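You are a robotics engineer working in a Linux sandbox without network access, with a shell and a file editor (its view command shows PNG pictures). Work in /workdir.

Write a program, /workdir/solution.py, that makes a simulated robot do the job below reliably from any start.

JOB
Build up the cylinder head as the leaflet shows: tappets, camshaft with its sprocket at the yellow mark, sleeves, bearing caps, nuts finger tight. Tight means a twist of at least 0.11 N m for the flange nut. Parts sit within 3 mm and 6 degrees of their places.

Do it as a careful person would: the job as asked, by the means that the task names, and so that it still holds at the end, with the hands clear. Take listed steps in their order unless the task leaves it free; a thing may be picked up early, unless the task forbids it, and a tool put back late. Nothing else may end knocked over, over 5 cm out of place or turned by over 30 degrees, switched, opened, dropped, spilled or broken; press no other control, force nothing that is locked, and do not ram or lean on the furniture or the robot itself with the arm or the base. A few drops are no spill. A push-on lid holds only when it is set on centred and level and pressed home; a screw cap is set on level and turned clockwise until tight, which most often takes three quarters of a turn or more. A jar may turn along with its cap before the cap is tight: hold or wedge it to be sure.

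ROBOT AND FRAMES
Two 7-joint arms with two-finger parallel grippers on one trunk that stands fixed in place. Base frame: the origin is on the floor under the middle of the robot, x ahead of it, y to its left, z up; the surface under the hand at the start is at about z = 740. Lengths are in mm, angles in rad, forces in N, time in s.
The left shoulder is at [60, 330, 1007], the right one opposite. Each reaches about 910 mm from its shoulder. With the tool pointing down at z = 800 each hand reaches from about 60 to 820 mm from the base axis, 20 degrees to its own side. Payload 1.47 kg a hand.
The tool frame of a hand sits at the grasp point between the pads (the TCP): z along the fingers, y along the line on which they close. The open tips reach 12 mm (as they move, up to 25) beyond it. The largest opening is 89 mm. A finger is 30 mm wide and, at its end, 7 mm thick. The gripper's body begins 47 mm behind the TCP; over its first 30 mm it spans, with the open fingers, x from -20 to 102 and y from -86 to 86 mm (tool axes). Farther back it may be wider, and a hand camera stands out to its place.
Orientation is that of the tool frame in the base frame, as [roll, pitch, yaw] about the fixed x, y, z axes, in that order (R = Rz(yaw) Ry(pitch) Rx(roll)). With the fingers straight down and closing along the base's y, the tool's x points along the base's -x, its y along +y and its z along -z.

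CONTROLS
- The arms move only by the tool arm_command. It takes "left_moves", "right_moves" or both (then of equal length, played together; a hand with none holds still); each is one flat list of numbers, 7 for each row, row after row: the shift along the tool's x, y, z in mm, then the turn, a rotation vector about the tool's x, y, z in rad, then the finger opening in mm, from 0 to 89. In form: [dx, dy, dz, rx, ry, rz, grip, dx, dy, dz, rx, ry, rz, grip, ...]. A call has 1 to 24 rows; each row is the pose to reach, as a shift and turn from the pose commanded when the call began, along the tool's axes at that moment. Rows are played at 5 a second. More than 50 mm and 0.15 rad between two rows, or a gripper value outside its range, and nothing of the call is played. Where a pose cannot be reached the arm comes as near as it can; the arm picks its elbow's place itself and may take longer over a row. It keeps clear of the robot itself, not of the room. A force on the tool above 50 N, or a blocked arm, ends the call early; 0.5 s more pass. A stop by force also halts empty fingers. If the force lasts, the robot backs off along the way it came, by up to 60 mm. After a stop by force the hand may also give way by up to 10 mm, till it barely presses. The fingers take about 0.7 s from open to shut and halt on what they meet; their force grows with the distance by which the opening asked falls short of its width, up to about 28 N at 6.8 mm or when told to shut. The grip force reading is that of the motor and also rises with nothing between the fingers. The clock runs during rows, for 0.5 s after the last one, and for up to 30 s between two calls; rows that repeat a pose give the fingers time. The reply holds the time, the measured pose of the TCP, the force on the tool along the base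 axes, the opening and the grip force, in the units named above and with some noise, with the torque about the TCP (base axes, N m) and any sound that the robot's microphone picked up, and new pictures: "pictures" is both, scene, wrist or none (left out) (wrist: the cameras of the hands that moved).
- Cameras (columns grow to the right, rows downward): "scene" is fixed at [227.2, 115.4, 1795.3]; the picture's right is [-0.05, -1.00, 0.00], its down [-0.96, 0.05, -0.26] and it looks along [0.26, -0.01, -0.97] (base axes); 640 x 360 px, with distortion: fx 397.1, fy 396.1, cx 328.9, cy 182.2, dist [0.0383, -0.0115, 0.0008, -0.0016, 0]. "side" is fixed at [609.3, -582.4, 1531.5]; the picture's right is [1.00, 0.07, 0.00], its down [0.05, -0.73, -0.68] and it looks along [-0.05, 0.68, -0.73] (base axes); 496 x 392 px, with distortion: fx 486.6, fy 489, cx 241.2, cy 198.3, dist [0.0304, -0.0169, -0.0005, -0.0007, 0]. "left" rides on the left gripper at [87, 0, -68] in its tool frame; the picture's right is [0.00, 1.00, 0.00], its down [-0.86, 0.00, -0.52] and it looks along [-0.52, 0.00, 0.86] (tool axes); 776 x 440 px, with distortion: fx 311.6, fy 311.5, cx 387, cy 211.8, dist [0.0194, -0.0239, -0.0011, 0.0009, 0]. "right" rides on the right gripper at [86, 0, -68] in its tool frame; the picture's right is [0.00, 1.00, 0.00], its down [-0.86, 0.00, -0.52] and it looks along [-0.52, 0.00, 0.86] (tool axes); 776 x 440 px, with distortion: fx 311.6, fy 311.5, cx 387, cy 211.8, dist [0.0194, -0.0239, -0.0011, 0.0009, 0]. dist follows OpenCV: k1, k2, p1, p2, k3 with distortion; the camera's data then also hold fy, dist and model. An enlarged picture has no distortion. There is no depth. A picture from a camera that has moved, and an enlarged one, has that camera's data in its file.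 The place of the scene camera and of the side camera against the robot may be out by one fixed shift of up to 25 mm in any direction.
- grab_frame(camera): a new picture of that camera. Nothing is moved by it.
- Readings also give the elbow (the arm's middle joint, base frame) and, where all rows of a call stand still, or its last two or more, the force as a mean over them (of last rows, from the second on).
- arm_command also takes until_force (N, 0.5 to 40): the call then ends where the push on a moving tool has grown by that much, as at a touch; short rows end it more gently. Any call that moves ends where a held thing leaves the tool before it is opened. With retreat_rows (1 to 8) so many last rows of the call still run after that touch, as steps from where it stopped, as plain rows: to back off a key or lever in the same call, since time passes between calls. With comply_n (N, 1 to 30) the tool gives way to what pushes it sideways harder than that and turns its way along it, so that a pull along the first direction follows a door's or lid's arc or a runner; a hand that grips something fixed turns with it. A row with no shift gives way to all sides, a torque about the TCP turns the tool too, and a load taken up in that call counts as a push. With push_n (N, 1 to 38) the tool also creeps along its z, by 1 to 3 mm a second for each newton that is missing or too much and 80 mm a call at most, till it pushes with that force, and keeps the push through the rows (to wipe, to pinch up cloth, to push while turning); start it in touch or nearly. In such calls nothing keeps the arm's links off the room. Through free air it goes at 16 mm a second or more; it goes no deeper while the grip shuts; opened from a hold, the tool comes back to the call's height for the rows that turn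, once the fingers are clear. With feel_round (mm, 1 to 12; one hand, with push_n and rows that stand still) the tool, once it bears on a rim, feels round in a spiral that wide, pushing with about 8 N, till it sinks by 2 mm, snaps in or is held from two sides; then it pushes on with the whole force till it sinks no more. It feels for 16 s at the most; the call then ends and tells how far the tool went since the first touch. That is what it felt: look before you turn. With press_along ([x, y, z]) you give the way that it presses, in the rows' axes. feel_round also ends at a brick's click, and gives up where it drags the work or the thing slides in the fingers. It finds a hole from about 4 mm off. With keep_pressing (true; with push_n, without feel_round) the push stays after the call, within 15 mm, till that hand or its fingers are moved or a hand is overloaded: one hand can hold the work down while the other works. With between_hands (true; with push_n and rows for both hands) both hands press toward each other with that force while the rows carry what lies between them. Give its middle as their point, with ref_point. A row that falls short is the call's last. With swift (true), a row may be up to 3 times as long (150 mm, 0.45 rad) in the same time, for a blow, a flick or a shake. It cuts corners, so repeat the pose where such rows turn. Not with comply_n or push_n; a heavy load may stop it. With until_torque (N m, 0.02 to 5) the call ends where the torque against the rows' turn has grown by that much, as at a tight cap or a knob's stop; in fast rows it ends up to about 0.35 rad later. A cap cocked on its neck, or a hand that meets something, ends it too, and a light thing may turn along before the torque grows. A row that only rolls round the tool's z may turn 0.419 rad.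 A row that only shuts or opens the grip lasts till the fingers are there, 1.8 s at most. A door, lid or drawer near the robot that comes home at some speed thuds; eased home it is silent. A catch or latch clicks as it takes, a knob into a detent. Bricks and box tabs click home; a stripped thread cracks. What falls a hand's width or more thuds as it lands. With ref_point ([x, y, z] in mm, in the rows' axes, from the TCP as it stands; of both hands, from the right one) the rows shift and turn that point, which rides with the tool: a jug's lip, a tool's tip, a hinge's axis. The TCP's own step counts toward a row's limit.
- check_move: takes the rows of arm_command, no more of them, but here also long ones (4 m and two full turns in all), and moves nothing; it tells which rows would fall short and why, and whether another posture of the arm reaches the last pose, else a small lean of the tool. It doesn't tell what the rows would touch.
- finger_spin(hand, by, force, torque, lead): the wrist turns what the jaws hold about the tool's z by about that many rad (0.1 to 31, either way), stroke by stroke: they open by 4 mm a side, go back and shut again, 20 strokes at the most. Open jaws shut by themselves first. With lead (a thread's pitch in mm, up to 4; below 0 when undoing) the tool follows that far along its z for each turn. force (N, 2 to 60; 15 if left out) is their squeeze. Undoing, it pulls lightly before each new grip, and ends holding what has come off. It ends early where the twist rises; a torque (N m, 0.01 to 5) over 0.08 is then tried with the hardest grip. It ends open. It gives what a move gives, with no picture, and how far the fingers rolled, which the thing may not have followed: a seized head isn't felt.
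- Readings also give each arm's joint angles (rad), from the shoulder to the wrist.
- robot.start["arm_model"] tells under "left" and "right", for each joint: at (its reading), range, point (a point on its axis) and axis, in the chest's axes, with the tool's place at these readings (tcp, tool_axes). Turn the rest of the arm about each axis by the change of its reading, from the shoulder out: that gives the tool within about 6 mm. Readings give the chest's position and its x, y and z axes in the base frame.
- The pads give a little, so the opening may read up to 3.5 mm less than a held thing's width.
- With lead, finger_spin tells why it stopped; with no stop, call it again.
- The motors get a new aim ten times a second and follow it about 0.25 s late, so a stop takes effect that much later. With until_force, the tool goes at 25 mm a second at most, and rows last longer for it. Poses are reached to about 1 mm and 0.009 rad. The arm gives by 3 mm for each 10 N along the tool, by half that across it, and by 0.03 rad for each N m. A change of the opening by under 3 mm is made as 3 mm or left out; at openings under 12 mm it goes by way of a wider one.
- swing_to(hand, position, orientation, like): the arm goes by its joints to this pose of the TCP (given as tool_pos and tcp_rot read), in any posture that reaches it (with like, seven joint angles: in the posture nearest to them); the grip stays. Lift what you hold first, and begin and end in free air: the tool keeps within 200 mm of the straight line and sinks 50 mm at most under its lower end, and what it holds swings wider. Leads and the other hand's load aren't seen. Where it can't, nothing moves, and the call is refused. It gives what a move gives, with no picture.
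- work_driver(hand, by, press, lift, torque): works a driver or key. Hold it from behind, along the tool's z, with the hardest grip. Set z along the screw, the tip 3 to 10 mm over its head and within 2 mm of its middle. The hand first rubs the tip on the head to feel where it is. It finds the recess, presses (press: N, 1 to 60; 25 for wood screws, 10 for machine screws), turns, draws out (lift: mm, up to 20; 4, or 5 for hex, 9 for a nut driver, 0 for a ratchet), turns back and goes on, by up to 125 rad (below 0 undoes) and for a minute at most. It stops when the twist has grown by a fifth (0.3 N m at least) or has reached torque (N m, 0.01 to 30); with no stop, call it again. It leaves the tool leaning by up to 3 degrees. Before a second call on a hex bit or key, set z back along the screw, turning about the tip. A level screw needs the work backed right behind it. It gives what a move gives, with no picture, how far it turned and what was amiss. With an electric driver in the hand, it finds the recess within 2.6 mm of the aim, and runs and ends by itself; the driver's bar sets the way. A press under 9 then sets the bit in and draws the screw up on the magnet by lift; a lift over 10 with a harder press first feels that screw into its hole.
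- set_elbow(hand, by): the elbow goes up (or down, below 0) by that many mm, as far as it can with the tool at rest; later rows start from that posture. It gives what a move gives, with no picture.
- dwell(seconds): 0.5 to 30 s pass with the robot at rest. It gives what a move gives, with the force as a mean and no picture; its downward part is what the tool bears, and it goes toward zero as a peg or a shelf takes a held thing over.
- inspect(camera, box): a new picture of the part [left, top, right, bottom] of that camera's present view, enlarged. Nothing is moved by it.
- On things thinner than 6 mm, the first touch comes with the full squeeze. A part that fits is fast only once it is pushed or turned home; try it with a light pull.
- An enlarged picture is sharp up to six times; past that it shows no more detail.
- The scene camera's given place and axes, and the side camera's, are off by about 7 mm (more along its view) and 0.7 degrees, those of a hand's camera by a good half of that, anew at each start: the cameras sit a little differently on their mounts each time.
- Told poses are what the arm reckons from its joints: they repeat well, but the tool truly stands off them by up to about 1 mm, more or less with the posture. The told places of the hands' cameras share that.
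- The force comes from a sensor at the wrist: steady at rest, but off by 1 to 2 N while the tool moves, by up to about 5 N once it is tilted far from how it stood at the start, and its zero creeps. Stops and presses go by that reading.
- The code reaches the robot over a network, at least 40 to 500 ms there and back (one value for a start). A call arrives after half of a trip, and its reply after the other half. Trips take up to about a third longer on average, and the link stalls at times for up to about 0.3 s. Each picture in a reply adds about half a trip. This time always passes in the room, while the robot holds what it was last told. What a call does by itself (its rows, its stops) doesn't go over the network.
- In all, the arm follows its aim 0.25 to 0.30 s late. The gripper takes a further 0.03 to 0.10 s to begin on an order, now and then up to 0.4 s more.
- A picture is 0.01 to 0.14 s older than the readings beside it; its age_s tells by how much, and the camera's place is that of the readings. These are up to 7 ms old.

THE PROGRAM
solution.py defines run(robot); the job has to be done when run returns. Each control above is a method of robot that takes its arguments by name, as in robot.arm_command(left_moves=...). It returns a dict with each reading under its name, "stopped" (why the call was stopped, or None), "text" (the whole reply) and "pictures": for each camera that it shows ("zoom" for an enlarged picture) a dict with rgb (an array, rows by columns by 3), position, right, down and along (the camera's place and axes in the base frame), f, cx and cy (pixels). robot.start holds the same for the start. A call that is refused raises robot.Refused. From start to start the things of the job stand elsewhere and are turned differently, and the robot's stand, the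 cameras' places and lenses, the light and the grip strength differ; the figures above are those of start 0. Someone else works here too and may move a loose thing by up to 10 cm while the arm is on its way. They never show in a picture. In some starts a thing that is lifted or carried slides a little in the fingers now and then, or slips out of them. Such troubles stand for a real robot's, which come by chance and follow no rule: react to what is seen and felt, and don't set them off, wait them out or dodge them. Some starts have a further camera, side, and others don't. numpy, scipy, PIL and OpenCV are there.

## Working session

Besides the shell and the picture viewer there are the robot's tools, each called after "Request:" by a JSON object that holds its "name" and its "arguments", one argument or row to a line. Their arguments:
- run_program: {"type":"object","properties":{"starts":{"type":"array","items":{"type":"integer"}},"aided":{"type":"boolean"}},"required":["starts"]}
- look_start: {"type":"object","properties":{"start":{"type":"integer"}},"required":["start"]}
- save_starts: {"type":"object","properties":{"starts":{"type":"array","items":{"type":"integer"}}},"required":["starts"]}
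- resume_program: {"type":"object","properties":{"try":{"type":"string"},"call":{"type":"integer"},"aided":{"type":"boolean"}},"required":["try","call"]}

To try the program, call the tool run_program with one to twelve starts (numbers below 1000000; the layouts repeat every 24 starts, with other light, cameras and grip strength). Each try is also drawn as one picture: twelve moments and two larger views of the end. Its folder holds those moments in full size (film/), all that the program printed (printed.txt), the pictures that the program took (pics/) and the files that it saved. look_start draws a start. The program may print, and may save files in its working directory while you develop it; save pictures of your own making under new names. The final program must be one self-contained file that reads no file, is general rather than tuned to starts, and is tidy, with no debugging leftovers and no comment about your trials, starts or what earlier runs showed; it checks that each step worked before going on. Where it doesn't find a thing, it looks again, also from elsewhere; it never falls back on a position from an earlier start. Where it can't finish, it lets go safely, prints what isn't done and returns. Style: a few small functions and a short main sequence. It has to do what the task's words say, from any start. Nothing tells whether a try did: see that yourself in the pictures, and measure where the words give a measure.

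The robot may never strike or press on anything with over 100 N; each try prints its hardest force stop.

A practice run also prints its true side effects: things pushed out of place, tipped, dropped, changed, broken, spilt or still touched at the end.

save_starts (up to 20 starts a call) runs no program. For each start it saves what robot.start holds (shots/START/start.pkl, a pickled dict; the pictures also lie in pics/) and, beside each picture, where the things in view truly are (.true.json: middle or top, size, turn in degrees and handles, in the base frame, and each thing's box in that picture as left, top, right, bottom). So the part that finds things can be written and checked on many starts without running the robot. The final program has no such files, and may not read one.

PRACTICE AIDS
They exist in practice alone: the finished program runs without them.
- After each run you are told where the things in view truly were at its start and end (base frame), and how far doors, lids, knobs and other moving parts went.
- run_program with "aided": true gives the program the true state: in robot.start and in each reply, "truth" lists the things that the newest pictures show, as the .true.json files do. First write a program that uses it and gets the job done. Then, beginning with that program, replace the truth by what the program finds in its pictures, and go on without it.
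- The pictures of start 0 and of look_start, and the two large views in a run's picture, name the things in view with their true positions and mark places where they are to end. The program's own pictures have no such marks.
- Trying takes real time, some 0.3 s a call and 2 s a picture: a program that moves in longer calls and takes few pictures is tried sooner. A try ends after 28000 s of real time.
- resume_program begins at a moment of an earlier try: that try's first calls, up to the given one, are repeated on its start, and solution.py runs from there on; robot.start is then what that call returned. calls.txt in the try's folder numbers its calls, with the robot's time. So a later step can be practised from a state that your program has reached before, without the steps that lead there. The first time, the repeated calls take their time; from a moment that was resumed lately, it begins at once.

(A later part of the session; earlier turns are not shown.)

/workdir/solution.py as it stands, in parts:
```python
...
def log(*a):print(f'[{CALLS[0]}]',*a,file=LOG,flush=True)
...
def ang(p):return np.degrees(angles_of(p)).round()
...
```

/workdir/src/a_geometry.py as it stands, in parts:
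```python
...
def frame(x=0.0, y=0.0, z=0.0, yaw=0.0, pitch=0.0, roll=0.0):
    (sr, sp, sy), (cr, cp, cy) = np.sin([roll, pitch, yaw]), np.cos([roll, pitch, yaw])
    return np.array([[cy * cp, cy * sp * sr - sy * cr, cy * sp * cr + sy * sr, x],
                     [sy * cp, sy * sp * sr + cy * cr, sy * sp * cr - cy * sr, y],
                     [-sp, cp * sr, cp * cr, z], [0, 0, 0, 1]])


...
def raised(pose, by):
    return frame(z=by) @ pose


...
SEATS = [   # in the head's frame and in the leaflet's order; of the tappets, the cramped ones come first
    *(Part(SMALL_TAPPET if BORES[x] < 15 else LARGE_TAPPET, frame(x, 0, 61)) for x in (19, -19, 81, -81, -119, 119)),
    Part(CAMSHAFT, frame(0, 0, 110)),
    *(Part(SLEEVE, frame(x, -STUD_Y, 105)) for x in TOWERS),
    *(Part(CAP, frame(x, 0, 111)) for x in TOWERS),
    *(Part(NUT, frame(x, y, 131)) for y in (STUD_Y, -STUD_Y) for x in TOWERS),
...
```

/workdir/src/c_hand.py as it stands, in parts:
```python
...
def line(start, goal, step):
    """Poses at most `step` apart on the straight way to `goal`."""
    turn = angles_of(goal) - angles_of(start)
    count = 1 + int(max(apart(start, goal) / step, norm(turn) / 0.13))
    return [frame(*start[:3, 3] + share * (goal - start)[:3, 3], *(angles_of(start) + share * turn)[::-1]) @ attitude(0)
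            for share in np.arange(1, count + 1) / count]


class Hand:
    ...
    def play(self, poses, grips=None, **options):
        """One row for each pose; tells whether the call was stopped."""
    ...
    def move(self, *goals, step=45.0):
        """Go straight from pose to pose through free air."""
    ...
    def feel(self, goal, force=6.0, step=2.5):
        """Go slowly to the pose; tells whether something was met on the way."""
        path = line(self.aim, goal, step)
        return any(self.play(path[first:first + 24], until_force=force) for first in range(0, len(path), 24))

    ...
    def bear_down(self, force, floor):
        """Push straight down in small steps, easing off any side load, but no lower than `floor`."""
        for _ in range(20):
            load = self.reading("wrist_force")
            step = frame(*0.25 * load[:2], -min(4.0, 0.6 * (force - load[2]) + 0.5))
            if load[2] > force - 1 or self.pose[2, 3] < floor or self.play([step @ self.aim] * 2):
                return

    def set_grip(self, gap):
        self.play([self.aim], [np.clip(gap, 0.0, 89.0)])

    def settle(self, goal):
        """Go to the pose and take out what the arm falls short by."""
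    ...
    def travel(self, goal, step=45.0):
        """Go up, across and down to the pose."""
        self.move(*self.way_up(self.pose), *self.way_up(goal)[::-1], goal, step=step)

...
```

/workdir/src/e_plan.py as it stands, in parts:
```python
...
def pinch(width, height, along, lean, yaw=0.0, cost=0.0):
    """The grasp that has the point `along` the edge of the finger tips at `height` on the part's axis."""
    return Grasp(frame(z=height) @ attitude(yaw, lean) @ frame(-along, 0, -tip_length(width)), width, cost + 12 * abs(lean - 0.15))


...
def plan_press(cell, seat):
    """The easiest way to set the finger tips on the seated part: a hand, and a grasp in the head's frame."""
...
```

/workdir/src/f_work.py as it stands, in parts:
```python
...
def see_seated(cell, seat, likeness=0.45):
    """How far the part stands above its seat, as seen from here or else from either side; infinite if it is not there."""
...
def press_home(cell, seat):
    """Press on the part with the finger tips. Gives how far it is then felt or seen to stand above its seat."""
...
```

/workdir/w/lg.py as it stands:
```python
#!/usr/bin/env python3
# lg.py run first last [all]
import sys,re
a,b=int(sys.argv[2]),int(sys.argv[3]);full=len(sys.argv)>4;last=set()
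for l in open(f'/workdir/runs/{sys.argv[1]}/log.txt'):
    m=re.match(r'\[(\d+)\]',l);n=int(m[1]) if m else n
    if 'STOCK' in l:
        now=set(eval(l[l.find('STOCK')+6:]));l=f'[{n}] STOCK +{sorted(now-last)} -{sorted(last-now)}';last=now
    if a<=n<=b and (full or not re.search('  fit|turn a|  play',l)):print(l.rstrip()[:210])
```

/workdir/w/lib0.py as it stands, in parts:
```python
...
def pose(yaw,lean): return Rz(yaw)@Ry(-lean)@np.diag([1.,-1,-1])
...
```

```bash
cd /workdir && cat src/zdebug.txt dbuild.py w/x_cure.py
```

```text
# ======== debug hooks ========
import pickle,time,sys,base64,traceback,os
np.set_printoptions(precision=2,suppress=True,linewidth=190)
LOG=open('log.txt','w');T0=time.time();CALLS=[0];NPIC=[0];ROBOT=[None]
def log(*a):print(f'[{CALLS[0]}]',*a,file=LOG,flush=True)
DEBUG=log
def tw(p):return to_twist(p)*[1,1,1,57.3,57.3,57.3]
class Counting:
    def __init__(s,r):s.r=r;s.start=r.start;s.Refused=r.Refused
    def __getattr__(s,n):
        f=getattr(s.r,n)
        def g(**k):
            r=f(**k);CALLS[0]+=1;s.last=r;return r
        return g
_vi=View.__init__
def vi(self,picture,correction,fingers=()):
    _vi(self,picture,correction);self.fingers=list(fingers);self.picture=picture;self.correction=correction
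View.__init__=vi
_refine=refine
SHOW={'see_held','see_head','see_seated','see_loose'}
def overlay(view,shape,pose,blockers,name):
    im=view.picture['rgb'][:,:,::-1].copy()
    for u in view.project(shape.visible(pose,view.eye,view.fingers+list(blockers))[0]):
        if abs(u).max()<2000:cv2.circle(im,(int(u[0]*16),int(u[1]*16)),14,(0,255,0),-1,cv2.LINE_AA,4)
    cv2.putText(im,name,(5,15),0,.5,(0,0,255),1);cv2.imwrite(name+'.jpg',im)
def refine(view,shape,guess,slack,span=1.5,blockers=(),axes=None):
    pose,score=_refine(view,shape,guess,slack,span,blockers,axes)
    f=sys._getframe(1);names=[f.f_code.co_name,f.f_back.f_code.co_name]
    who=next((n for n in names if n in SHOW),None)
    if who:
        a=guess if axes is None else axes
        log('  fit',who,shape.name,'d',tw(inv(a)@pose@inv(guess)@a),'score %.2f'%score)
        name='v%04d_%s'%(CALLS[0],who)
        if who=='see_held' or score>getattr(view,'best',-1):
            view.best=score;overlay(view,shape,pose,blockers,name)
            pickle.dump(dict(pic={k:v for k,v in view.picture.items() if k!='rgb'},corr=view.correction,fingers=[(s.pose,s.half,s.radius) for s in view.fingers],
              blockers=[(s.pose,s.half,s.radius) for s in blockers],shape=shape.name,guess=getattr(view,'guess0',guess),pose=pose,axes=axes,png=cv2.imencode('.png',view.picture['rgb'])[1]),open(name+'.pkl','wb'))
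        view.guess0=getattr(view,'guess0',guess)
    return pose,score
_play=Hand.play
def play(self,poses,grips=None,**o):
    r=_play(self,poses,grips,**o);who=sys._getframe(1).f_code.co_name
    if r or who not in('move','turn','grip_anew','set_grip'):log('  play',who,self.side[0],len(poses),'err',(self.pose-poses[-1])[:3,3],'z %.1f'%self.pose[2,3],'F',self.reading('wrist_force'),'T',self.reading('torque'),'gap',self.gap,(self.reply['stopped'] or '')[:75], 'SOUND '+self.reply['text'][self.reply['text'].find('sound'):][:80].replace('\n',' ') if 'sound' in self.reply['text'] else '')
    return r
Hand.play=play
def wrap(name,before=None,after=None):
    f=globals()[name]
    def g(*a,**k):
        if before:before(*a,**k)
        try:r=f(*a,**k)
        except Trouble as e:
            if not getattr(e,'told',0):log('TROUBLE in',name,e);print('TROUBLE',CALLS[0],name,e);e.told=1
            raise
        if after:after(r,*a,**k)
        return r
    globals()[name]=g
def ang(p):return np.degrees(angles_of(p)).round()
wrap('pick',lambda c,p:log('PICK',p.part.shape.name,p.hand.side,'at',p.start[:2,3],ang(p.start@p.grasp.pose),'->',(inv(c.head)@p.goal)[:2,3].round(),ang(p.goal@p.grasp.pose),'drop',p.drop,'comfort %.0f %.0f'%(p.hand.comfort(p.start@p.grasp.pose),p.hand.comfort(p.goal@p.grasp.pose)),'t %.0f'%(time.time()-T0)))
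wrap('insert',None,lambda r,c,p,*a:log('INSERTED joints',p.hand.reading('joint angles')))
wrap('press_home')
def truth(name):return [(t.get('centre'),t.get('tilt')) for t in getattr(ROBOT[0],'last',{}).get('truth',[]) if t['name'].endswith(name)]
wrap('set_down',lambda c,p:log('SETDOWN',p.goal[:3,3],'hand',p.hand.pose[:3,3],p.hand.gap,truth(p.part.shape.name)),lambda r,c,p:log('AFTER',truth(p.part.shape.name)))
wrap('choose')
wrap('see_seated',None,lambda r,*a:log('SEATED',np.round(r,2)))
wrap('calibrate',None,lambda r,h,g:log('CAL',h.side,h.head[:3,3],np.degrees(heading(h.head)).round(2),tw(h.correction)))
wrap('fit_head',None,lambda r,h,g,p:log('  fit_head',h.side,r[1][:3,3],np.degrees(heading(r[1])).round(2),round(r[2],2)))
wrap('take_stock',None,lambda r,h,c,*a:log('STOCK',[(p.shape.name[:3]+('' if p.upright else '~%.0f'%p.pose[2,2]),*p.middle[:2].astype(int).tolist()) for p in c.loose]))
SH={s.name:s for s in(SMALL_TAPPET,LARGE_TAPPET,SLEEVE,CAP,NUT,CAMSHAFT)}
def pack(v):return dict(pic={k:x for k,x in v.picture.items() if k!='rgb'},corr=v.correction,fingers=[(s.pose,s.half,s.radius) for s in v.fingers],png=cv2.imencode('.jpg',v.picture['rgb'],[1,97])[1])
def unpack(d):return View(dict(d['pic'],rgb=cv2.imdecode(d['png'],1)),d['corr'],[Solid(*s) for s in d['fingers']])
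def state(cell):return dict(call=CALLS[0],head=cell.head,found=[(p.shape.name,p.pose) for p in cell.found],loose=[(p.shape.name,p.pose) for p in cell.loose],mounted=[(p.shape.name,p.pose) for p in cell.mounted],rest=[(s.pose,s.half,s.radius) for s in cell.rest],
      at_work=cell.hands.index(cell.at_work),hands=[dict(head=h.head,correction=h.correction,mount=h.mount,grip=h.grip,lens={k:v for k,v in h.lens.picture.items() if k!='rgb'}) for h in cell.hands])
def checkpoint(cell):
    pickle.dump(dict(state(cell),views={k:pack(v) for k,v in cell.views.items()}),open('cp%02d.pkl'%len(cell.mounted),'wb'));log('CHECKPOINT',len(cell.mounted),'call',CALLS[0],'t %.0f'%(time.time()-T0))
def before_mount(c,s):
    checkpoint(c)
    if len(c.mounted)>=STOP:raise SystemExit
wrap('mount',before_mount)
SEEN=[]
_look=Hand.look
def look(self,at=None,width=None):
    v=_look(self,at,width);f=sys._getframe(1);who=f.f_code.co_name
    if who in('examine','look_down','identify','see_loose','find_camshaft') and f.f_locals['cell'].at_work:
        SEEN.append(dict(pack(v),who=who,state=state(f.f_locals['cell']),at=at,lookout=f.f_locals.get('lookout'),shape=getattr(f.f_locals.get('shape'),'name',0),truth=ROBOT[0].last.get('truth'),side=self.side,tool=self.pose,gap=self.gap))
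    return v
Hand.look=look
wrap('examine',None,lambda r,c,s,p:log('EXAMINE',s.name,p.round(),'->',None if r[0] is None else (s.middle(r[0]).round(1),r[0][:3,2].round(2)),'%.2f'%r[1],truth(s.name),'t %.0f'%(time.time()-T0)))
wrap('screw_down');wrap('tighten')
_run=run
def restore(robot):
    st=pickle.loads(base64.b64decode(RESUME));CALLS[0]=st['call']
    robot.start=dict(robot.start);robot.start['pictures']={s:dict(h['lens'],rgb=np.zeros((440,776,3),np.uint8)) for s,h in zip(('left','right'),st['hands'])}
    robot.start.setdefault('chest position',[0,0,1006.9])
    if 'left_tool_pos' not in robot.start or 'right_tool_pos' not in robot.start:
        r=robot.dwell(seconds=.5);robot.start.update({k:v for k,v in r.items() if k!='pictures'})
    cell=Cell(robot);cell.head=st['head'];cell.found=[Part(SH[n],p) for n,p in st['found']];cell.views={k:unpack(d) for k,d in st['views'].items()};cell.at_work=cell.hands[st['at_work']]
    cell.loose=[next((q for q in cell.found if np.array_equal(q.pose,p)),Part(SH[n],p)) for n,p in st['loose']];cell.mounted=[Part(SH[n],p) for n,p in st['mounted']];cell.rest=[Solid(*s) for s in st['rest']]
    for h,d in zip(cell.hands,st['hands']):h.head,h.correction,h.mount,h.grip=d['head'],d['correction'],d['mount'],d['grip']
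    return cell

_carry=carry;RNG=np.random.default_rng()
def carry(cell,plan,goal):
    n=len(cell.mounted);h=plan.hand
    if sys._getframe(1).f_code.co_name=='insert' and n in DROPS:
        DROPS.remove(n);goals=[*plan_way(cell,plan,goal),goal];path=[p for a,b in zip((h.aim,*goals),goals) for p in line(a,b,20.)]
        k=int(RNG.integers(1,min(22,len(path)-1)));at=apply(inv(cell.head),(path[k]@plan.held)[:3,3]).round();log('TESTDROP row',k,'of',len(path),at);print('TESTDROP',CALLS[0],n,at)
        h.play(path[:k+2],[h.grip]*(k-1)+[min(89,h.gap+8)]*3);h.set_grip(0);raise Trouble('test drop')
    return _carry(cell,plan,goal)
def run(robot):
    robot=ROBOT[0]=Counting(robot)
    try:
        if RESUME:
            cell=restore(robot)
            if 'experiment' in globals():return experiment(cell)
            for seat in SEATS[len(cell.mounted):]:
                mount(cell,seat)
                if seat.shape is CAMSHAFT:survey(cell)
            for h in cell.hands:withdraw(h)
        else:_run(robot)
    except SystemExit:pass
    except Trouble as e:log(traceback.format_exc());print('STOPPED',e)
    finally:pickle.dump(SEEN,open('seen.pkl','wb'))
    print('real %.0f s'%(time.time()-T0))
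#!/usr/bin/env python3
# dbuild.py [stop=N] [resume=run/cpNN.pkl] [extra=file]
import sys,glob,base64,pickle,py_compile
o=dict(a.split('=') for a in sys.argv[1:])
s=''.join(open(f).read() for f in sorted(glob.glob('/workdir/src/[a-z]_*.py')))
r=''
if 'resume' in o:b=open(o['resume'],'rb').read();r=base64.b64encode(b).decode();print('resume at call',pickle.loads(b)['call'])
s+=f"\nDROPS=[{o.get('drops','')}]\nSTOP={o.get('stop',99)}\nRESUME={r!r}\n"+open('/workdir/src/zdebug.txt').read()
if 'extra' in o:s+=open(o['extra']).read()
open('/workdir/solution.py','w').write(s);py_compile.compile('/workdir/solution.py',doraise=True)

_lower=lower
def lower(plan):
    _lower(replace(plan,drop=8.5));h=plan.hand;h.play([frame(0,1.5,0)@h.aim]*2);return True
_sd=screw_down;ONCE=[1]
def screw_down(plan):
    if ONCE:
        ONCE.pop();t=Turning(plan)
        for _ in range(4):t.turn(STROKE)
        raise Trouble('test')
    return _sd(plan)
```

```bash
cd /workdir
cat > w/x_press.py <<'E'

def experiment(cell):
    seat=SEATS[7];hand=cell.hands[0];cell.at_work=hand;hand.grip=18.
    h,g=plan_press(cell,seat);log('first',h.side,ang(cell.head@g.pose),(inv(g.pose)@seat.pose)[:3,3])
    h.shunned+= [cell.head@g.pose]*3
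    h,g=plan_press(cell,seat);log('second',h.side,ang(cell.head@g.pose),(inv(g.pose)@seat.pose)[:3,3])
    print(press_home(cell,seat))
E
./dbuild.py resume=runs/037_start30/cp07.pkl extra=w/x_press.py; sed -n 296,304p runs/037_start30/calls.txt | cut -c1-150
```

```text
resume at call 214
296 636.0 s arm_command
297 638.0 s arm_command
298 639.3 s arm_command
299 641.1 s arm_command
300 641.4 s inspect
301 642.9 s arm_command
302 646.9 s arm_command
303 648.0 s swing_to
304 649.3 s arm_command
```

Request:
{"name": "resume_program", "arguments": {
  "try": "037_start30",
  "call": 300
}}

```text
start 30: the program ran to its end; ended at 673 s after 21 calls; force stops 0; side effects: none; picture: runs/038_start30/film.png
truly, at the start (base frame, mm): small tappet middle [443.0, 110.0, 754.0], turned -67.0 degrees; large tappet middle [425.0, -74.0, 754.0], turned 167.0 degrees; large tappet middle [459.0, -134.0, 754.0], turned -88.0 degrees; small tappet middle [433.0, 56.0, 754.0], turned -95.0 degrees; small tappet middle [461.0, -10.0, 754.0], turned 135.0 degrees; large tappet middle [505.0, -186.0, 754.0], turned 29.0 degrees; camshaft middle [539.0, 8.0, 774.0], turned -87.0 degrees; dowel sleeve middle [453.0, 183.0, 748.0], turned 44.0 degrees; bearing cap middle [598.0, 236.0, 750.0], turned -142.0 degrees; dowel sleeve middle [498.0, 249.0, 748.0], turned 56.0 degrees; bearing cap middle [675.0, 234.0, 750.0], turned -163.0 degrees; flange nut middle [523.0, -239.0, 746.0], turned -83.0 degrees; flange nut middle [616.0, -239.0, 746.0], turned -176.0 degrees; flange nut middle [554.0, -322.0, 746.0], turned 149.0 degrees; flange nut middle [692.0, -238.0, 746.0], turned -176.0 degrees; camshaft rest middle [537.0, 24.0, 757.0], turned -87.0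 degrees
truly, at the end (base frame, mm): small tappet middle [686.0, -50.0, 815.0], turned -77.0 degrees; large tappet middle [690.0, -150.0, 815.0], turned -153.0 degrees; large tappet middle [684.0, 50.0, 815.0], turned -98.0 degrees; small tappet middle [683.0, 88.0, 815.0], turned 138.0 degrees; small tappet middle [688.0, -112.0, 815.0], turned -172.0 degrees; large tappet middle [685.0, -12.0, 815.0], turned 10.0 degrees; camshaft middle [686.0, -47.0, 850.0], turned -88.0 degrees; dowel sleeve middle [659.0, 18.0, 858.0], turned -8.0 degrees; bearing cap middle [598.0, 236.0, 750.0], turned -142.0 degrees; dowel sleeve middle [498.0, 249.0, 748.0], turned 56.0 degrees; bearing cap middle [675.0, 234.0, 750.0], turned -163.0 degrees; flange nut middle [523.0, -239.0, 746.0], turned -83.0 degrees; flange nut middle [616.0, -239.0, 746.0], turned -176.0 degrees; flange nut middle [554.0, -322.0, 746.0], turned 149.0 degrees; flange nut middle [430.0, -9.0, 746.0], turned 34.0 degrees; camshaft rest middle [537.0, 24.0, 757.0], turned -88.0 degrees
4.725522916421937
```

```bash
cd /workdir; cut -c1-170 runs/038_start30/log.txt; grep -h -A14 "PICK sleeve" runs/025_start6/log.txt | head -0; python3 w/lg.py 025_start6 195 222 all | cut -c1-170; sed -n 120,260p src/a_geometry.py
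```

```text
[214] first left [ -0.  -0. -28.] [ 7.    0.   40.82]
[214] second left [-0. -0.  2.] [ 7.   -0.   40.82]
[216]   fit see_head head d [ 0.13  0.21 -0.03  0.01 -0.01  0.03] score 0.82
[218]   play <genexpr> l 7 err [0.5  0.05 0.03] z 895.0 F [-0.2  0.   0. ] T [ 0.02  0.   -0.01] gap 17.7  
[220]   play <genexpr> l 5 err [ 0.6  -0.05  6.33] z 891.3 F [0.  0.2 0.6] T [ 0.04  0.04 -0.01] gap 9.2 stopped in row 5 (left hand): the force on the tool changed by as
[221]   play bear_down l 2 err [ 0.1  -0.25  3.9 ] z 891.2 F [-1.8  1.   5.4] T [0.09 0.04 0.  ] gap 9.2  
[222]   play bear_down l 2 err [ 0.45 -0.5   7.8 ] z 891.1 F [-2.3  1.5  9.8] T [0.12 0.02 0.01] gap 9.2  
[223]   play bear_down l 2 err [ 0.93 -0.38 11.5 ] z 890.8 F [-3.8  2.  14.3] T [0.18 0.02 0.01] gap 9.7  
[224]   play bear_down l 2 err [ 1.88 -0.78 15.4 ] z 890.7 F [-3.9  2.6 19.1] T [0.19 0.   0.01] gap 9.7  
[225]   play bear_down l 2 err [ 3.05 -0.93 17.64] z 890.7 F [-3.3  2.8 21.2] T [ 0.09 -0.05  0.04] gap 10.3  
[226]   play bear_down l 2 err [ 3.78 -2.02 21.94] z 891.0 F [-2.6  1.9 24.4] T [ 0.19 -0.07 -0.01] gap 7.6  
[227]   play bear_down l 2 err [ 4.43 -2.5  24.5 ] z 890.9 F [-4.   2.9 27.9] T [ 0.22 -0.04  0.  ] gap 7.6  
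[228]   play bear_down l 2 err [ 5.33 -3.23 28.06] z 890.9 F [-2.1  1.9 31. ] T [ 0.26 -0.08  0.  ] gap 7.6  
[229]   play bear_down l 2 err [ 5.75 -3.6  29.66] z 890.8 F [-2.1  1.3 33.3] T [ 0.27 -0.07  0.01] gap 7.6  
[230]   play bear_down l 2 err [ 6.28 -3.93 32.98] z 890.8 F [-4.6  2.6 37. ] T [ 0.31 -0.05  0.01] gap 7.6  
[231]   play bear_down l 2 err [ 7.33 -4.48 33.98] z 890.7 F [-2.5  1.7 37.4] T [ 0.3  -0.1   0.01] gap 8.1  
[231] PRESSED 4.7 left [-0. -0.  2.]
[232]   play press_home l 6 err [ 0.  -0.1  0.4] z 891.1 F [-0.7  0.4  2.3] T [ 0.15  0.01 -0.02] gap 7.6  
[235]   fit see_head head d [-0.12 -0.17 -0.59  0.01 -0.    0.2 ] score 0.91
[235]   fit see_seated sleeve d [-0.08  0.   -0.54 -0.   -0.05 -0.  ] score 0.33
[235]   fit see_seated sleeve d [ 0.12  0.04 -0.28  0.09  0.14 -0.  ] score 0.84
[235]   fit see_seated sleeve d [-0.05  0.01 -2.96  0.01  0.25 -0.  ] score 0.68
[235]   fit see_seated sleeve d [ 0.05 -0.   -0.34 -0.    0.09  0.  ] score 0.40
[235] SEATED 3.72
[195]   fit see_head head d [-0.05  0.28  0.1   0.    0.01  0.11] score 0.78
[197]   play <genexpr> r 13 err [ 0.02  0.39 -0.77] z 884.1 F [0.1 0.  0. ] T [-0.01  0.    0.  ] gap 12.1
[197] home [0.02 0.39 7.23] tool axes [ 1.03 -0.41 -7.15]
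[197] INSERTED joints [ 0.28  0.82  0.44  1.18 -0.43  1.11  0.71]
[203]   fit see_head head d [0.04 0.13 0.26 0.01 0.01 0.09] score 0.82
[205]   play <genexpr> l 7 err [-0.15 -0.08  0.1 ] z 894.4 F [-0.1  0.7  0. ] T [-0.12 -0.02  0.01] gap 15.6
[207]   play bear_down l 2 err [ 0.62 -0.28  4.1 ] z 894.4 F [-2.3  2.4  5.2] T [-0.04  0.09  0.  ] gap 7.7
[208]   play bear_down l 2 err [ 1.1  -0.78  8.1 ] z 894.4 F [-1.5  2.6  8.9] T [-0.01  0.04 -0.02] gap 7.7
[209]   play bear_down l 2 err [ 1.37 -1.43 12.1 ] z 894.4 F [-2.8  1.9 13.5] T [0.   0.06 0.01] gap 7.7
[210]   play bear_down l 2 err [ 1.97 -1.81 16.  ] z 894.3 F [-2.4  2.5 17.9] T [-0.01  0.08 -0.02] gap 7.7
[211]   play bear_down l 2 err [ 2.47 -2.33 20.  ] z 894.3 F [-3.   2.4 22.3] T [-0.01  0.07 -0.01] gap 7.7
[212]   play bear_down l 2 err [ 3.12 -2.93 24.  ] z 894.3 F [-3.4  2.1 26.8] T [-0.01  0.04  0.  ] gap 7.7
[213]   play bear_down l 2 err [ 3.97 -3.46 26.42] z 894.3 F [-4.7  2.9 29.4] T [ 0.    0.09 -0.03] gap 7.7
[214]   play bear_down l 2 err [ 4.95 -3.98 30.52] z 894.4 F [-4.2  1.9 32.7] T [-0.07  0.05 -0.01] gap 7.7
[215]   play bear_down l 2 err [ 5.9  -4.36 34.32] z 894.2 F [-3.2  2.  36.9] T [-0.01 -0.01 -0.01] gap 7.7
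[216]   play bear_down l 2 err [ 6.8  -4.86 35.38] z 891.7 F [-2.2  1.4 37.6] T [-0.01 -0.02 -0.02] gap 7.7
[217]   play bear_down l 2 err [ 7.45 -5.21 32.72] z 885.9 F [-1.1  0.1 34.3] T [-0.01 -0.03 -0.01] gap 7.7
[218]   play bear_down l 2 err [ 7.62 -5.23 36.62] z 885.8 F [ 0.2  0.1 38.3] T [ 0.04 -0.02  0.01] gap 7.7
[219]   play bear_down l 2 err [ 7.57 -5.36 39.34] z 885.8 F [-3.3  1.6  2.2] T [-0.01  0.07 -0.01] gap 7.7 stopped in row 2 (left hand): the arm was blocked (hand on som
[219] PRESSED 0.5 left [ 0. -0. -8.]
[220]   play press_home l 1 err [0. 0. 0.] z 885.8 F [-3.9  1.9  2.6] T [ 0.01  0.07 -0.01] gap 7.7


def block(x0, x1, y0, y1, z0, z1, radius=0.0):
    half = abs(x1 - x0) / 2, abs(y1 - y0) / 2, abs(z1 - z0) / 2
    return Solid(frame((x0 + x1) / 2, (y0 + y1) / 2, (z0 + z1) / 2), half, radius)


def post(radius, z0, z1, x=0.0, y=0.0):
    return Solid(frame(x, y, (z0 + z1) / 2), (radius, radius, (z1 - z0) / 2), radius)


def rod(radius, x0, x1, y=0.0, z=0.0):
    return Solid(frame((x0 + x1) / 2, y, z, pitch=QUARTER), (radius, radius, (x1 - x0) / 2), radius)


def distance_to(solids):
    """A function that gives each point's distance from the nearest solid, negative inside."""
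    poses = np.array([inv(s.pose) for s in solids])
    halves = np.array([s.half for s in solids])[:, :, None]
    radii = np.array([s.radius for s in solids])[:, None]

    def distance(points):
        x, y, z = (np.abs(poses[:, :3, :3] @ points.T + poses[:, :3, 3:]) - halves).transpose(1, 0, 2)
        return corner(corner(x + radii, y + radii) - radii, z).min(0)

    def corner(a, b):
        return np.sqrt(np.maximum(a, 0) ** 2 + np.maximum(b, 0) ** 2) + np.minimum(np.maximum(a, b), 0)

    return distance


def within(reach, point, solids):
    """The solids that come this near to the point, and the bench."""
    return [solid for solid in solids if distance_to([solid])(point[None])[0] < reach] + [post(3000, 0, BENCH)]


@dataclass(eq=False)
class Shape:
    """What a part looks like: its body, its sharp edges, the height of its main face and the turns that change its look."""
    name: str
    solids: list
    edges: np.ndarray
    face: float
    cylinders: list = field(default_factory=list)
    turns: tuple = (0.0,)

    def middle(self, pose):
        return apply(pose, [0, 0, self.face / 2])

    def laid(self, pose, place):
        """The pose, shifted so that the part rests on the place."""
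        return frame(*place - np.r_[self.middle(pose)[:2], apply(pose, self.edges[:, :3])[:, 2].min()]) @ pose

    def placed(self, pose):
        return [solid.moved(pose) for solid in self.solids]

    def visible(self, pose, eye, blockers=()):
        """The edge points that can be seen and told apart from `eye`, and the edges' directions there."""
        local_eye = apply(inv(pose), eye)
        rows = np.vstack([self.edges] + [c.flanks(local_eye, 1.5) for c in self.cylinders])
        points, directions = apply(pose, rows[:, :3]), rows[:, 3:] @ pose[:3, :3].T
        distance = distance_to(self.placed(pose) + list(blockers))
        rays, length = unit(eye - points), norm(eye - points, axis=1) - 30
        travelled, clear = np.full(len(points), 1.0), np.ones(len(points), bool)
        for step in range(16):
            going = clear & (travelled < length)
            room = distance(points[going] + rays[going] * travelled[going, None])
            clear[going] = room > -0.25
            travelled[going] += np.maximum(room, 1.0 + step / 2)
        _, distinct = np.unique(np.round(rays[clear] * length.mean()), axis=0, return_index=True)
        return points[clear][distinct], directions[clear][distinct]


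# ---------------------------------------------------------------- the parts

BORES = {-119: 14.0, -81: 16.5, -19: 16.5, 19: 14.0, 81: 14.0, 119: 16.5}   # x: tappet radius
TOWERS = (-50, 50)
STUD_Y = 26
BORE_RIM, TOWER_TOP, STUD_TOP = 76.0, 109.7, 139.0


def head_shape():
    solids = [block(-171, 171, -72, 72, 0, 6), block(-148, 148, -57.5, 57.5, 6, 58)]
    edges = [block(-148, 148, -57.5, 57.5, 58, 66).rim(4, 3.0)]
    for side in (-1, 1):
        solids += [block(-148, 148, 51.5 * side, 57.5 * side, 50, 66), block(142 * side, 148 * side, -57.5, 57.5, 50, 66)]
    for x, radius in BORES.items():
        solids.append(post(radius + 3.5, 50, BORE_RIM, x))
        edges += [ring(radius + 3.5, BORE_RIM, x), ring(radius + 1.25, BORE_RIM, x)]
    for x in TOWERS:
        tower = block(x - 9.75, x + 9.75, -35.75, 35.75, 50, TOWER_TOP, 9.75)
        top = tower.rim(tower.half[2], 2.0)
        solids.append(tower)
        edges += [top[np.abs(top[:, 1]) > 14], ring(6.65, TOWER_TOP, x, -STUD_Y)]
        for y in (-STUD_Y, STUD_Y):
            solids += [post(4, TOWER_TOP, STUD_TOP - 2, x, y), post(3, STUD_TOP - 2, STUD_TOP, x, y)]
            edges.append(ring(3, STUD_TOP, x, y))
    return Shape("head", solids, np.vstack(edges), BORE_RIM)


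def tappet_shape(name, radius):
    """Closed at the top and hollow from below."""
    body = post(radius, 0, 28)
    edges = [ring(radius - 0.2, 27.6, sides=64), ring(radius, 1), ring(radius - 0.9, 0), ring(radius - 2, 0, sides=64)]
    return Shape(name, [body], np.vstack(edges), 28, [body])


def sleeve_shape():
    body = post(6, 0, 16)
    return Shape("sleeve", [body], np.vstack([ring(r, z) for r in (4.3, 6) for z in (0, 16)]), 16, [body])


def cap_shape():
    """The arrow and the wide hole are at -y, as on the head."""
    body = block(-9.85, 9.85, -35.85, 35.85, 0, 20, 9.85)
    arrow = outline(np.array([[0, -8.5, 20.3], [6, 3.5, 20.3], [-6, 3.5, 20.3]]), 1.5)
    foot = body.rim(-10, 4.0)
    edges = [body.rim(10, 2.0), foot[np.abs(foot[:, 1]) > 14], arrow]
    edges += [ring(radius, z, y=y) for radius, y in ((6.7, -STUD_Y), (4.75, STUD_Y)) for z in (0, 20)]
    notches = rod(12, -9.85, 9.85, z=-0.6)
    edges += [rim[rim[:, 2] > 0] for rim in (notches.rim(-9.85, 2.0), notches.rim(9.85, 2.0))]
    ends = [post(9.85, 0, 20, y=y) for y in (-STUD_Y, STUD_Y)]
    return Shape("bearing cap", [body], np.vstack(edges), 20, ends, np.radians(np.arange(0, 360, 6)))


def nut_shape():
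    """Two flats face along y."""
    edges = [ring(7.5, 11.5, sides=6, spacing=0.8), ring(4.3, 11.5), ring(9, 2), ring(9, 0), ring(4.3, 0)]
    return Shape("nut", [post(9, 0, 2), post(6.9, 2, 11.5)], np.vstack(edges), 11.5, turns=np.radians([0, 15, 30, 45]))


def lobe_outline(x, angle):
    """A base circle and a smaller nose circle, `angle` from +y towards +z, joined by their tangents."""
    normals = np.array([[0, np.cos(a), np.sin(a)] for a in np.arange(40) * np.pi / 20])
    nose = 12 * np.array([0, np.cos(angle), np.sin(angle)])
    return outline(np.where((normals @ nose + 7 > 13)[:, None], nose + 7 * normals, 13 * normals) + [x, 0, 0], 2.5)


def camshaft_shape():
    """The axis is x, with the origin midway between the journals and the sprocket at +x."""
    cylinders = [rod(10.3, -135, 155)] + [rod(12, x - 11, x + 11) for x in TOWERS]
```

```bash
cd /workdir && grep -n "SEATS" -A6 src/a_geometry.py | head -20; cat > w/x_press.py <<'E'

def experiment(cell):
    seat=SEATS[7];hand=cell.hands[0];cell.at_work=hand;hand.grip=22.
    g=hand.head@seat.pose@frame(yaw=1.2)@pinch(12,7,0,0).pose
    log(ang(g))
    hand.travel(raised(g,45));hand.settle(raised(g,35));hand.feel(raised(g,5));hand.set_grip(0)
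    hand.play([hand.aim]*2)
    for z in 6,8,10,13:hand.play([raised(g,z)]*2)
    g=hand.head@seat.pose@frame(yaw=1.5)@pinch(12,7,0,0).pose
    hand.move(raised(g,10));hand.feel(raised(g,0));hand.bear_down(12,g[2,3])
    hand.play(line(hand.aim, hand.pose, 6.0));hand.set_grip(22);hand.move(raised(hand.aim,45),step=10.)
    print(see_seated(cell,seat))
    print(press_home(cell,seat))
E
./dbuild.py resume=runs/037_start30/cp07.pkl extra=w/x_press.py
```

```text
291:SEATS = [   # in the head's frame and in the leaflet's order; of the tappets, the cramped ones come first
292-    *(Part(SMALL_TAPPET if BORES[x] < 15 else LARGE_TAPPET, frame(x, 0, 61)) for x in (19, -19, 81, -81, -119, 119)),
293-    Part(CAMSHAFT, frame(0, 0, 110)),
294-    *(Part(SLEEVE, frame(x, -STUD_Y, 105)) for x in TOWERS),
295-    *(Part(CAP, frame(x, 0, 111)) for x in TOWERS),
296-    *(Part(NUT, frame(x, y, 131)) for y in (STUD_Y, -STUD_Y) for x in TOWERS),
297-]
resume at call 214
```

Request:
{"name": "resume_program", "arguments": {
  "try": "037_start30",
  "call": 300
}}

```text
start 30: the program ran to its end; ended at 695 s after 37 calls; force stops 0; side effects: none; picture: runs/039_start30/film.png
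truly, at the start (base frame, mm): small tappet middle [443.0, 110.0, 754.0], turned -67.0 degrees; large tappet middle [425.0, -74.0, 754.0], turned 167.0 degrees; large tappet middle [459.0, -134.0, 754.0], turned -88.0 degrees; small tappet middle [433.0, 56.0, 754.0], turned -95.0 degrees; small tappet middle [461.0, -10.0, 754.0], turned 135.0 degrees; large tappet middle [505.0, -186.0, 754.0], turned 29.0 degrees; camshaft middle [539.0, 8.0, 774.0], turned -87.0 degrees; dowel sleeve middle [453.0, 183.0, 748.0], turned 44.0 degrees; bearing cap middle [598.0, 236.0, 750.0], turned -142.0 degrees; dowel sleeve middle [498.0, 249.0, 748.0], turned 56.0 degrees; bearing cap middle [675.0, 234.0, 750.0], turned -163.0 degrees; flange nut middle [523.0, -239.0, 746.0], turned -83.0 degrees; flange nut middle [616.0, -239.0, 746.0], turned -176.0 degrees; flange nut middle [554.0, -322.0, 746.0], turned 149.0 degrees; flange nut middle [692.0, -238.0, 746.0], turned -176.0 degrees; camshaft rest middle [537.0, 24.0, 757.0], turned -87.0 degrees
truly, at the end (base frame, mm): small tappet middle [686.0, -50.0, 815.0], turned -77.0 degrees; large tappet middle [690.0, -150.0, 815.0], turned -153.0 degrees; large tappet middle [684.0, 50.0, 815.0], turned -98.0 degrees; small tappet middle [683.0, 88.0, 815.0], turned 138.0 degrees; small tappet middle [688.0, -112.0, 815.0], turned -172.0 degrees; large tappet middle [685.0, -12.0, 815.0], turned 10.0 degrees; camshaft middle [686.0, -47.0, 850.0], turned -88.0 degrees; dowel sleeve middle [658.0, 18.0, 853.0], turned 11.0 degrees; bearing cap middle [598.0, 236.0, 750.0], turned -142.0 degrees; dowel sleeve middle [498.0, 249.0, 748.0], turned 56.0 degrees; bearing cap middle [675.0, 234.0, 750.0], turned -163.0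 degrees; flange nut middle [523.0, -239.0, 746.0], turned -83.0 degrees; flange nut middle [616.0, -239.0, 746.0], turned -176.0 degrees; flange nut middle [554.0, -322.0, 746.0], turned 149.0 degrees; flange nut middle [430.0, -9.0, 746.0], turned 34.0 degrees; camshaft rest middle [537.0, 24.0, 757.0], turned -88.0 degrees
0.6655068393664578
0.6824030584152752
```

```bash
cd /workdir; cut -c1-170 runs/039_start30/log.txt | grep -v "fit see_s"; grep -h "] home" runs/03[037]*/log.txt | wc -l;  for f in runs/03[37]*/log.txt; do grep -A22 "PICK sleeve" $f | grep -E "PICK|] home|play lower" | cut -c1-130; done | head -70
```

```text
[214] [ -0.  -0. -19.]
[217]   play <genexpr> l 12 err [ 0.27 -0.19  3.28] z 885.4 F [-0.7  0.1  0.8] T [0.05 0.01 0.  ] gap 21.6 stopped in row 12 (left hand): the force on the tool changed by
[219]   play experiment l 2 err [ 0.  -0.1  0. ] z 885.4 F [ 0.  -0.5 -0.1] T [ 0.02  0.   -0.01] gap 11.5  
[220]   play experiment l 2 err [ 0.17 -0.09  2.38] z 885.5 F [-1.6  0.6  3.8] T [0.09 0.05 0.  ] gap 11.5  
[221]   play experiment l 2 err [ 0.17 -0.09  0.38] z 885.5 F [-0.5  0.   2.1] T [ 0.05  0.01 -0.01] gap 11.5  
[222]   play experiment l 2 err [ 0.17 -0.09 -1.62] z 885.5 F [ 0.5 -0.6 -1.6] T [ 0.04  0.   -0.01] gap 11.5  
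[223]   play experiment l 2 err [ 0.17 -0.29 -0.02] z 890.1 F [-0.2 -0.1 -0.4] T [ 0.03 -0.01 -0.01] gap 11.5  
[225]   play <genexpr> l 4 err [ 0.17 -0.19  7.68] z 884.8 F [-0.5  0.1  0.2] T [ 0.02  0.   -0.01] gap 11.5 stopped in row 4 (left hand): the force on the tool changed b
[226]   play bear_down l 2 err [ 0.12 -0.02  3.9 ] z 884.7 F [-2.6  1.3  5.2] T [ 0.06  0.04 -0.02] gap 11.5  
[227]   play bear_down l 2 err [ 0.67 -0.15  6.9 ] z 883.7 F [-3.4  1.2  8.5] T [ 0.07  0.01 -0.01] gap 11.5  
[228]   play bear_down l 2 err [ 1.42 -0.45  9.1 ] z 883.3 F [-3.1  1.8 10.8] T [ 0.08  0.   -0.02] gap 11.5  
[229]   play bear_down l 2 err [ 2.3  -0.9   9.72] z 882.7 F [-0.2  0.3 10.4] T [ 0.05 -0.05 -0.01] gap 11.5  
[230]   play bear_down l 2 err [ 2.15 -0.87 10.28] z 881.8 F [-0.4  0.4 11.4] T [ 0.07 -0.04  0.  ] gap 11.5  
[231]   play experiment l 2 err [0.  0.1 0. ] z 881.8 F [ 1.7 -1.9  0.2] T [-0.01 -0.07 -0.02] gap 11.5  
[234]   fit see_head head d [-0.06  0.05 -0.32  0.01 -0.    0.21] score 0.89
[234] SEATED 0.67
[236]   fit see_head head d [ 0.24  0.33 -0.46  0.03 -0.02  0.01] score 0.82
[238]   play <genexpr> l 7 err [ 0.6   0.5  -0.42] z 894.1 F [ 0.1 -0.1  0.1] T [0.02 0.02 0.  ] gap 17.9  
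[240]   play <genexpr> l 5 err [ 0.9  -0.1   2.78] z 887.3 F [-1.1  0.2  4. ] T [ 0.02  0.02 -0.01] gap 9.9  
[241]   play bear_down l 2 err [ 0.97 -0.45  6.08] z 886.6 F [-0.9  0.6  7.2] T [ 0.06 -0.02 -0.02] gap 7.6  
[242]   play bear_down l 2 err [ 1.2  -0.6  10.08] z 886.6 F [-3.3  1.9 12.3] T [ 0.07  0.01 -0.02] gap 7.6  
[243]   play bear_down l 2 err [ 1.92 -0.98 13.98] z 886.5 F [-4.4  1.9 17. ] T [ 0.04  0.02 -0.03] gap 7.6  
[244]   play bear_down l 2 err [ 2.92 -1.45 17.38] z 886.4 F [-4.   1.9 20. ] T [ 0.02  0.   -0.03] gap 7.6  
[245]   play bear_down l 2 err [ 3.92 -1.83 19.08] z 886.4 F [-3.2  2.1 21.9] T [ 0.03 -0.03 -0.03] gap 7.6  
[246]   play bear_down l 2 err [ 4.52 -2.35 22.98] z 886.3 F [-2.9  1.9 25.7] T [ 0.01 -0.09 -0.04] gap 7.6  
[247]   play bear_down l 2 err [ 5.15 -2.73 24.76] z 886.2 F [-3.2  1.4 27.6] T [ 0.   -0.08 -0.03] gap 7.6  
[247] PRESSED 0.7 left [ -0.  -0. -28.]
[248]   play press_home l 5 err [ 0.1 -0.1  0.1] z 886.3 F [ 0.  -0.3  0.2] T [0.02 0.01 0.  ] gap 7.6  
[251]   fit see_head head d [ 0.05 -0.05 -0.36  0.03  0.    0.03] score 0.86
[251] SEATED 0.17
259
[256] PICK sleeve left at [540.17 226.18] [ -0.  -0. -10.] -> [-50. -26.] [-0. -0.  6.] drop 8 comfort 40 63 t 790
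[268] home [-0.05  0.36  7.52] tool axes [-0.06 -0.39 -7.52]
[289] PICK sleeve left at [516.88 361.35] [ -0.  -8. -90.] -> [ 50. -26.] [ -0.  -8. -24.] drop 12 comfort 36 51 t 854
[302] home [-0.07  0.07 12.92] tool axes [  1.6   -0.02 -12.82]
[218] PICK sleeve left at [634.98 287.98] [ -0. -15. -80.] -> [-50. -26.] [ -0. -15. -23.] drop 8 comfort 48 58 t 676
[232] home [-0.07 -0.45  7.36] tool axes [ 2.02  0.45 -7.07]
[251] PICK sleeve right at [574.51 247.62] [ -0. -25.  30.] -> [ 50. -26.] [ -0. -25. -13.] drop 8 comfort 32 50 t 748
[266] home [ 0.08 -0.52  7.88] tool axes [ 3.46  0.48 -7.08]
[248] PICK sleeve left at [586.57 282.73] [ -0.  -0. -10.] -> [-50. -26.] [-0. -0.  4.] drop 8 comfort 47 41 t 783
[261] home [0.06 0.23 7.85] tool axes [ 0.01 -0.26 -7.85]
[281] PICK sleeve right at [539.35 248.43] [ -0. -20.  50.] -> [ 50. -26.] [ -0. -20.   4.] drop 8 comfort 37 50 t 846
[295] home [ 0.52 -0.3   8.19] tool axes [ 3.26  0.35 -7.53]
[261] PICK sleeve right at [563.69 176.29] [ -0. -15.  30.] -> [-50. -26.] [ -0. -15.  26.] drop 8 comfort 46 58 t 836
[273] home [ 0.23 -0.01  7.75] tool axes [ 2.13  0.12 -7.46]
[315] PICK sleeve left at [626.44 189.81] [ -0. -25.  70.] -> [ 50. -26.] [ -0. -25. -14.] drop 8 comfort 58 49 t 940
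[330] home [-0.17  0.02  8.22] tool axes [ 3.31 -0.01 -7.52]
[227] PICK sleeve right at [514.89 162.65] [-0. -8. 10.] -> [-50. -26.] [-0. -8.  3.] drop 8 comfort 61 61 t 772
[240] home [-0.31  0.17  7.2 ] tool axes [ 0.67 -0.19 -7.18]
[260] PICK sleeve right at [488.85 197.81] [-0. -8. 50.] -> [ 50. -26.] [-0. -8. 33.] drop 12 comfort 58 54 t 842
[273] home [ 0.44 -0.07 11.64] tool axes [  1.92   0.29 -11.48]
[232] PICK sleeve right at [558.75  36.5 ] [-0. -0. 30.] -> [-50. -26.] [-0. -0. -5.] drop 8 comfort 67 77 t 733
[245] home [-1.8   0.42  1.81] tool axes [-1.83 -0.26 -1.81]
[265] PICK sleeve right at [440.07 153.26] [-0. -0. 50.] -> [ 50. -26.] [-0. -0. 35.] drop 12 comfort 66 82 t 811
[283] PICK sleeve right at [473.48  77.64] [-0.  0. 40.] -> [ 50. -26.] [-0. -0. 35.] drop 12 comfort 58 82 t 884
[298] home [-1.85 -0.62  7.61] tool axes [-1.93 -0.58 -7.59]
[233] PICK sleeve right at [532.65  88.83] [-0. -0. 40.] -> [-50. -26.] [-0. -0.  0.] drop 8 comfort 70 56 t 733
[245] home [-0.36 -0.09  7.38] tool axes [-0.4   0.06 -7.38]
[271] PICK sleeve right at [575.3  75.4] [-0. -8.  0.] -> [ 50. -26.] [-0. -8. 30.] drop 12 comfort 57 66 t 809
[285] home [ 0.12 -0.16 12.38] tool axes [  1.71   0.15 -12.27]
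[209] PICK sleeve left at [555.21 279.34] [ -0.  -0. -10.] -> [-50. -26.] [-0. -0.  2.] drop 8 comfort 41 86 t 814
[221] home [0.09 0.09 8.3 ] tool axes [ 0.1  -0.07 -8.3 ]
[241] PICK sleeve left at [456.79 328.34] [  -0.   -8. -110.] -> [ 50. -26.] [ -0.  -8. -28.] drop 12 comfort 34 74 t 906
[255] home [ 0.21 -0.02 12.11] tool axes [  1.86  -0.06 -11.97]
[213] PICK sleeve left at [552.02 260.25] [ -0.  -0. -10.] -> [-50. -26.] [-0. -0.  3.] drop 8 comfort 41 51 t 752
[226] home [ 0.48 -0.11  8.34] tool axes [ 0.51  0.19 -8.34]
[246] PICK sleeve right at [512.58 221.55] [ -0. -15.  30.] -> [ 50. -26.] [ -0. -15.  43.] drop 12 comfort 47 54 t 834
[260] home [-0.47  0.1  11.79] tool axes [  2.77  -0.37 -11.47]
[219] PICK sleeve right at [539.19 159.18] [-0. -8. 50.] -> [-50. -26.] [-0. -8. -2.] drop 8 comfort 60 53 t 824
[231] home [-0.19  0.17  7.73] tool axes [ 0.83 -0.15 -7.68]
[272] PICK sleeve right at [465.02 216.86] [-0. -8. 50.] -> [ 50. -26.] [-0. -8. 28.] drop 12 comfort 58 70 t 966
[286] home [ 0.18 -0.48 12.73] tool axes [  1.6    0.53 -12.63]
[224] PICK sleeve right at [475.69 238.23] [-0. -8. 50.] -> [-50. -26.] [-0. -8. -2.] drop 8 comfort 49 76 t 840
[237] home [-0.18 -0.23  7.51] tool axes [ 0.83  0.25 -7.46]
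[259] PICK sleeve right at [441.98 271.64] [ -0. -15.  80.] -> [ 50. -26.] [ -0. -15. -12.] drop 12 comfort 48 50 t 945
[273] home [ 0.51  0.13 11.49] tool axes [  3.39  -0.21 -10.99]
[216] PICK sleeve right at [526.39 226.47] [ -0. -15.  50.] -> [-50. -26.] [ -0. -15.  32.] drop 8 comfort 48 49 t 726
[229] home [-0.36 -0.07  7.46] tool axes [ 1.56 -0.13 -7.31]
[251] PICK sleeve right at [491.38 278.85] [ -0. -20.  70.] -> [ 50. -26.] [ -0. -20.   2.] drop 8 comfort 39 45 t 825
[266] home [-0.45 -0.28  2.85] tool axes [ 0.53  0.26 -2.84]
[227] PICK sleeve right at [461.31  99.96] [ -0. -15. -30.] -> [-50. -26.] [ -0. -15.  29.] drop 8 comfort 52 62 t 833
[241] home [ 0.34 -0.12  7.79] tool axes [ 2.18  0.3  -7.48]
[264] PICK sleeve right at [564.1 234.2] [ -0. -20.  50.] -> [ 50. -26.] [ -0. -20.  -1.] drop 8 comfort 40 39 t 936
[278] home [0.32 0.12 7.91] tool axes [ 2.98 -0.15 -7.34]
[216] PICK sleeve right at [453.75 183.73] [-0. -8. 50.] -> [-50. -26.] [-0. -8.  2.] drop 8 comfort 48 46 t 865
[230] home [0.19 0.17 7.56] tool axes [ 1.26 -0.14 -7.46]
[236] PICK sleeve right at [395.61  14.94] [-0. -0. 50.] -> [-50. -26.] [-0. -0.  1.] drop 8 comfort 38 81 t 849
[250] home [ 0.29 -0.26  8.16] tool axes [ 0.3   0.25 -8.16]
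[290] PICK sleeve left at [578.53 210.91] [ -0. -15.  70.] -> [ 50. -26.] [ -0. -15. -39.] drop 12 comfort 45 49 t 982
[305] home [ 0.05  0.19 11.85] tool axes [  2.94  -0.16 -11.48]
[205] PICK sleeve right at [555.43 135.88] [-0. -8. 40.] -> [-50. -26.] [-0. -8. -1.] drop 8 comfort 58 75 t 680
[219] home [-2.09 -0.38  5.22] tool axes [-1.35  0.43 -5.46]
[256] PICK sleeve right at [540.38 190.93] [-0. -8. 50.] -> [ 50. -26.] [-0. -8. 29.] drop 12 comfort 45 66 t 821
[270] home [-0.   -0.63 11.28] tool axes [  1.3    0.57 -11.21]
[217] PICK sleeve right at [427.94 178.29] [ -0. -15. -10.] -> [-50. -26.] [ -0. -15.  27.] drop 8 comfort 51 62 t 841
[230] home [ 0.47 -0.26  8.14] tool axes [ 2.36  0.44 -7.8 ]
[251] PICK sleeve left at [494.21 300.32] [  -0.   -8. -100.] -> [ 50. -26.] [ -0.  -8. -33.] drop 12 comfort 33 49 t 934
[264] home [ 0.21  0.3  11.99] tool axes [  1.65  -0.33 -11.88]
[222] PICK sleeve left at [595.1 269.7] [ -0.  -0. -10.] -> [-50. -26.] [-0. -0. -1.] drop 8 comfort 49 58 t 828
[236] home [-0.61  0.23  2.84] tool axes [-0.63 -0.22 -2.84]
[243] home [-0.99  0.47  2.7 ] tool axes [-1.   -0.45 -2.7 ]
```

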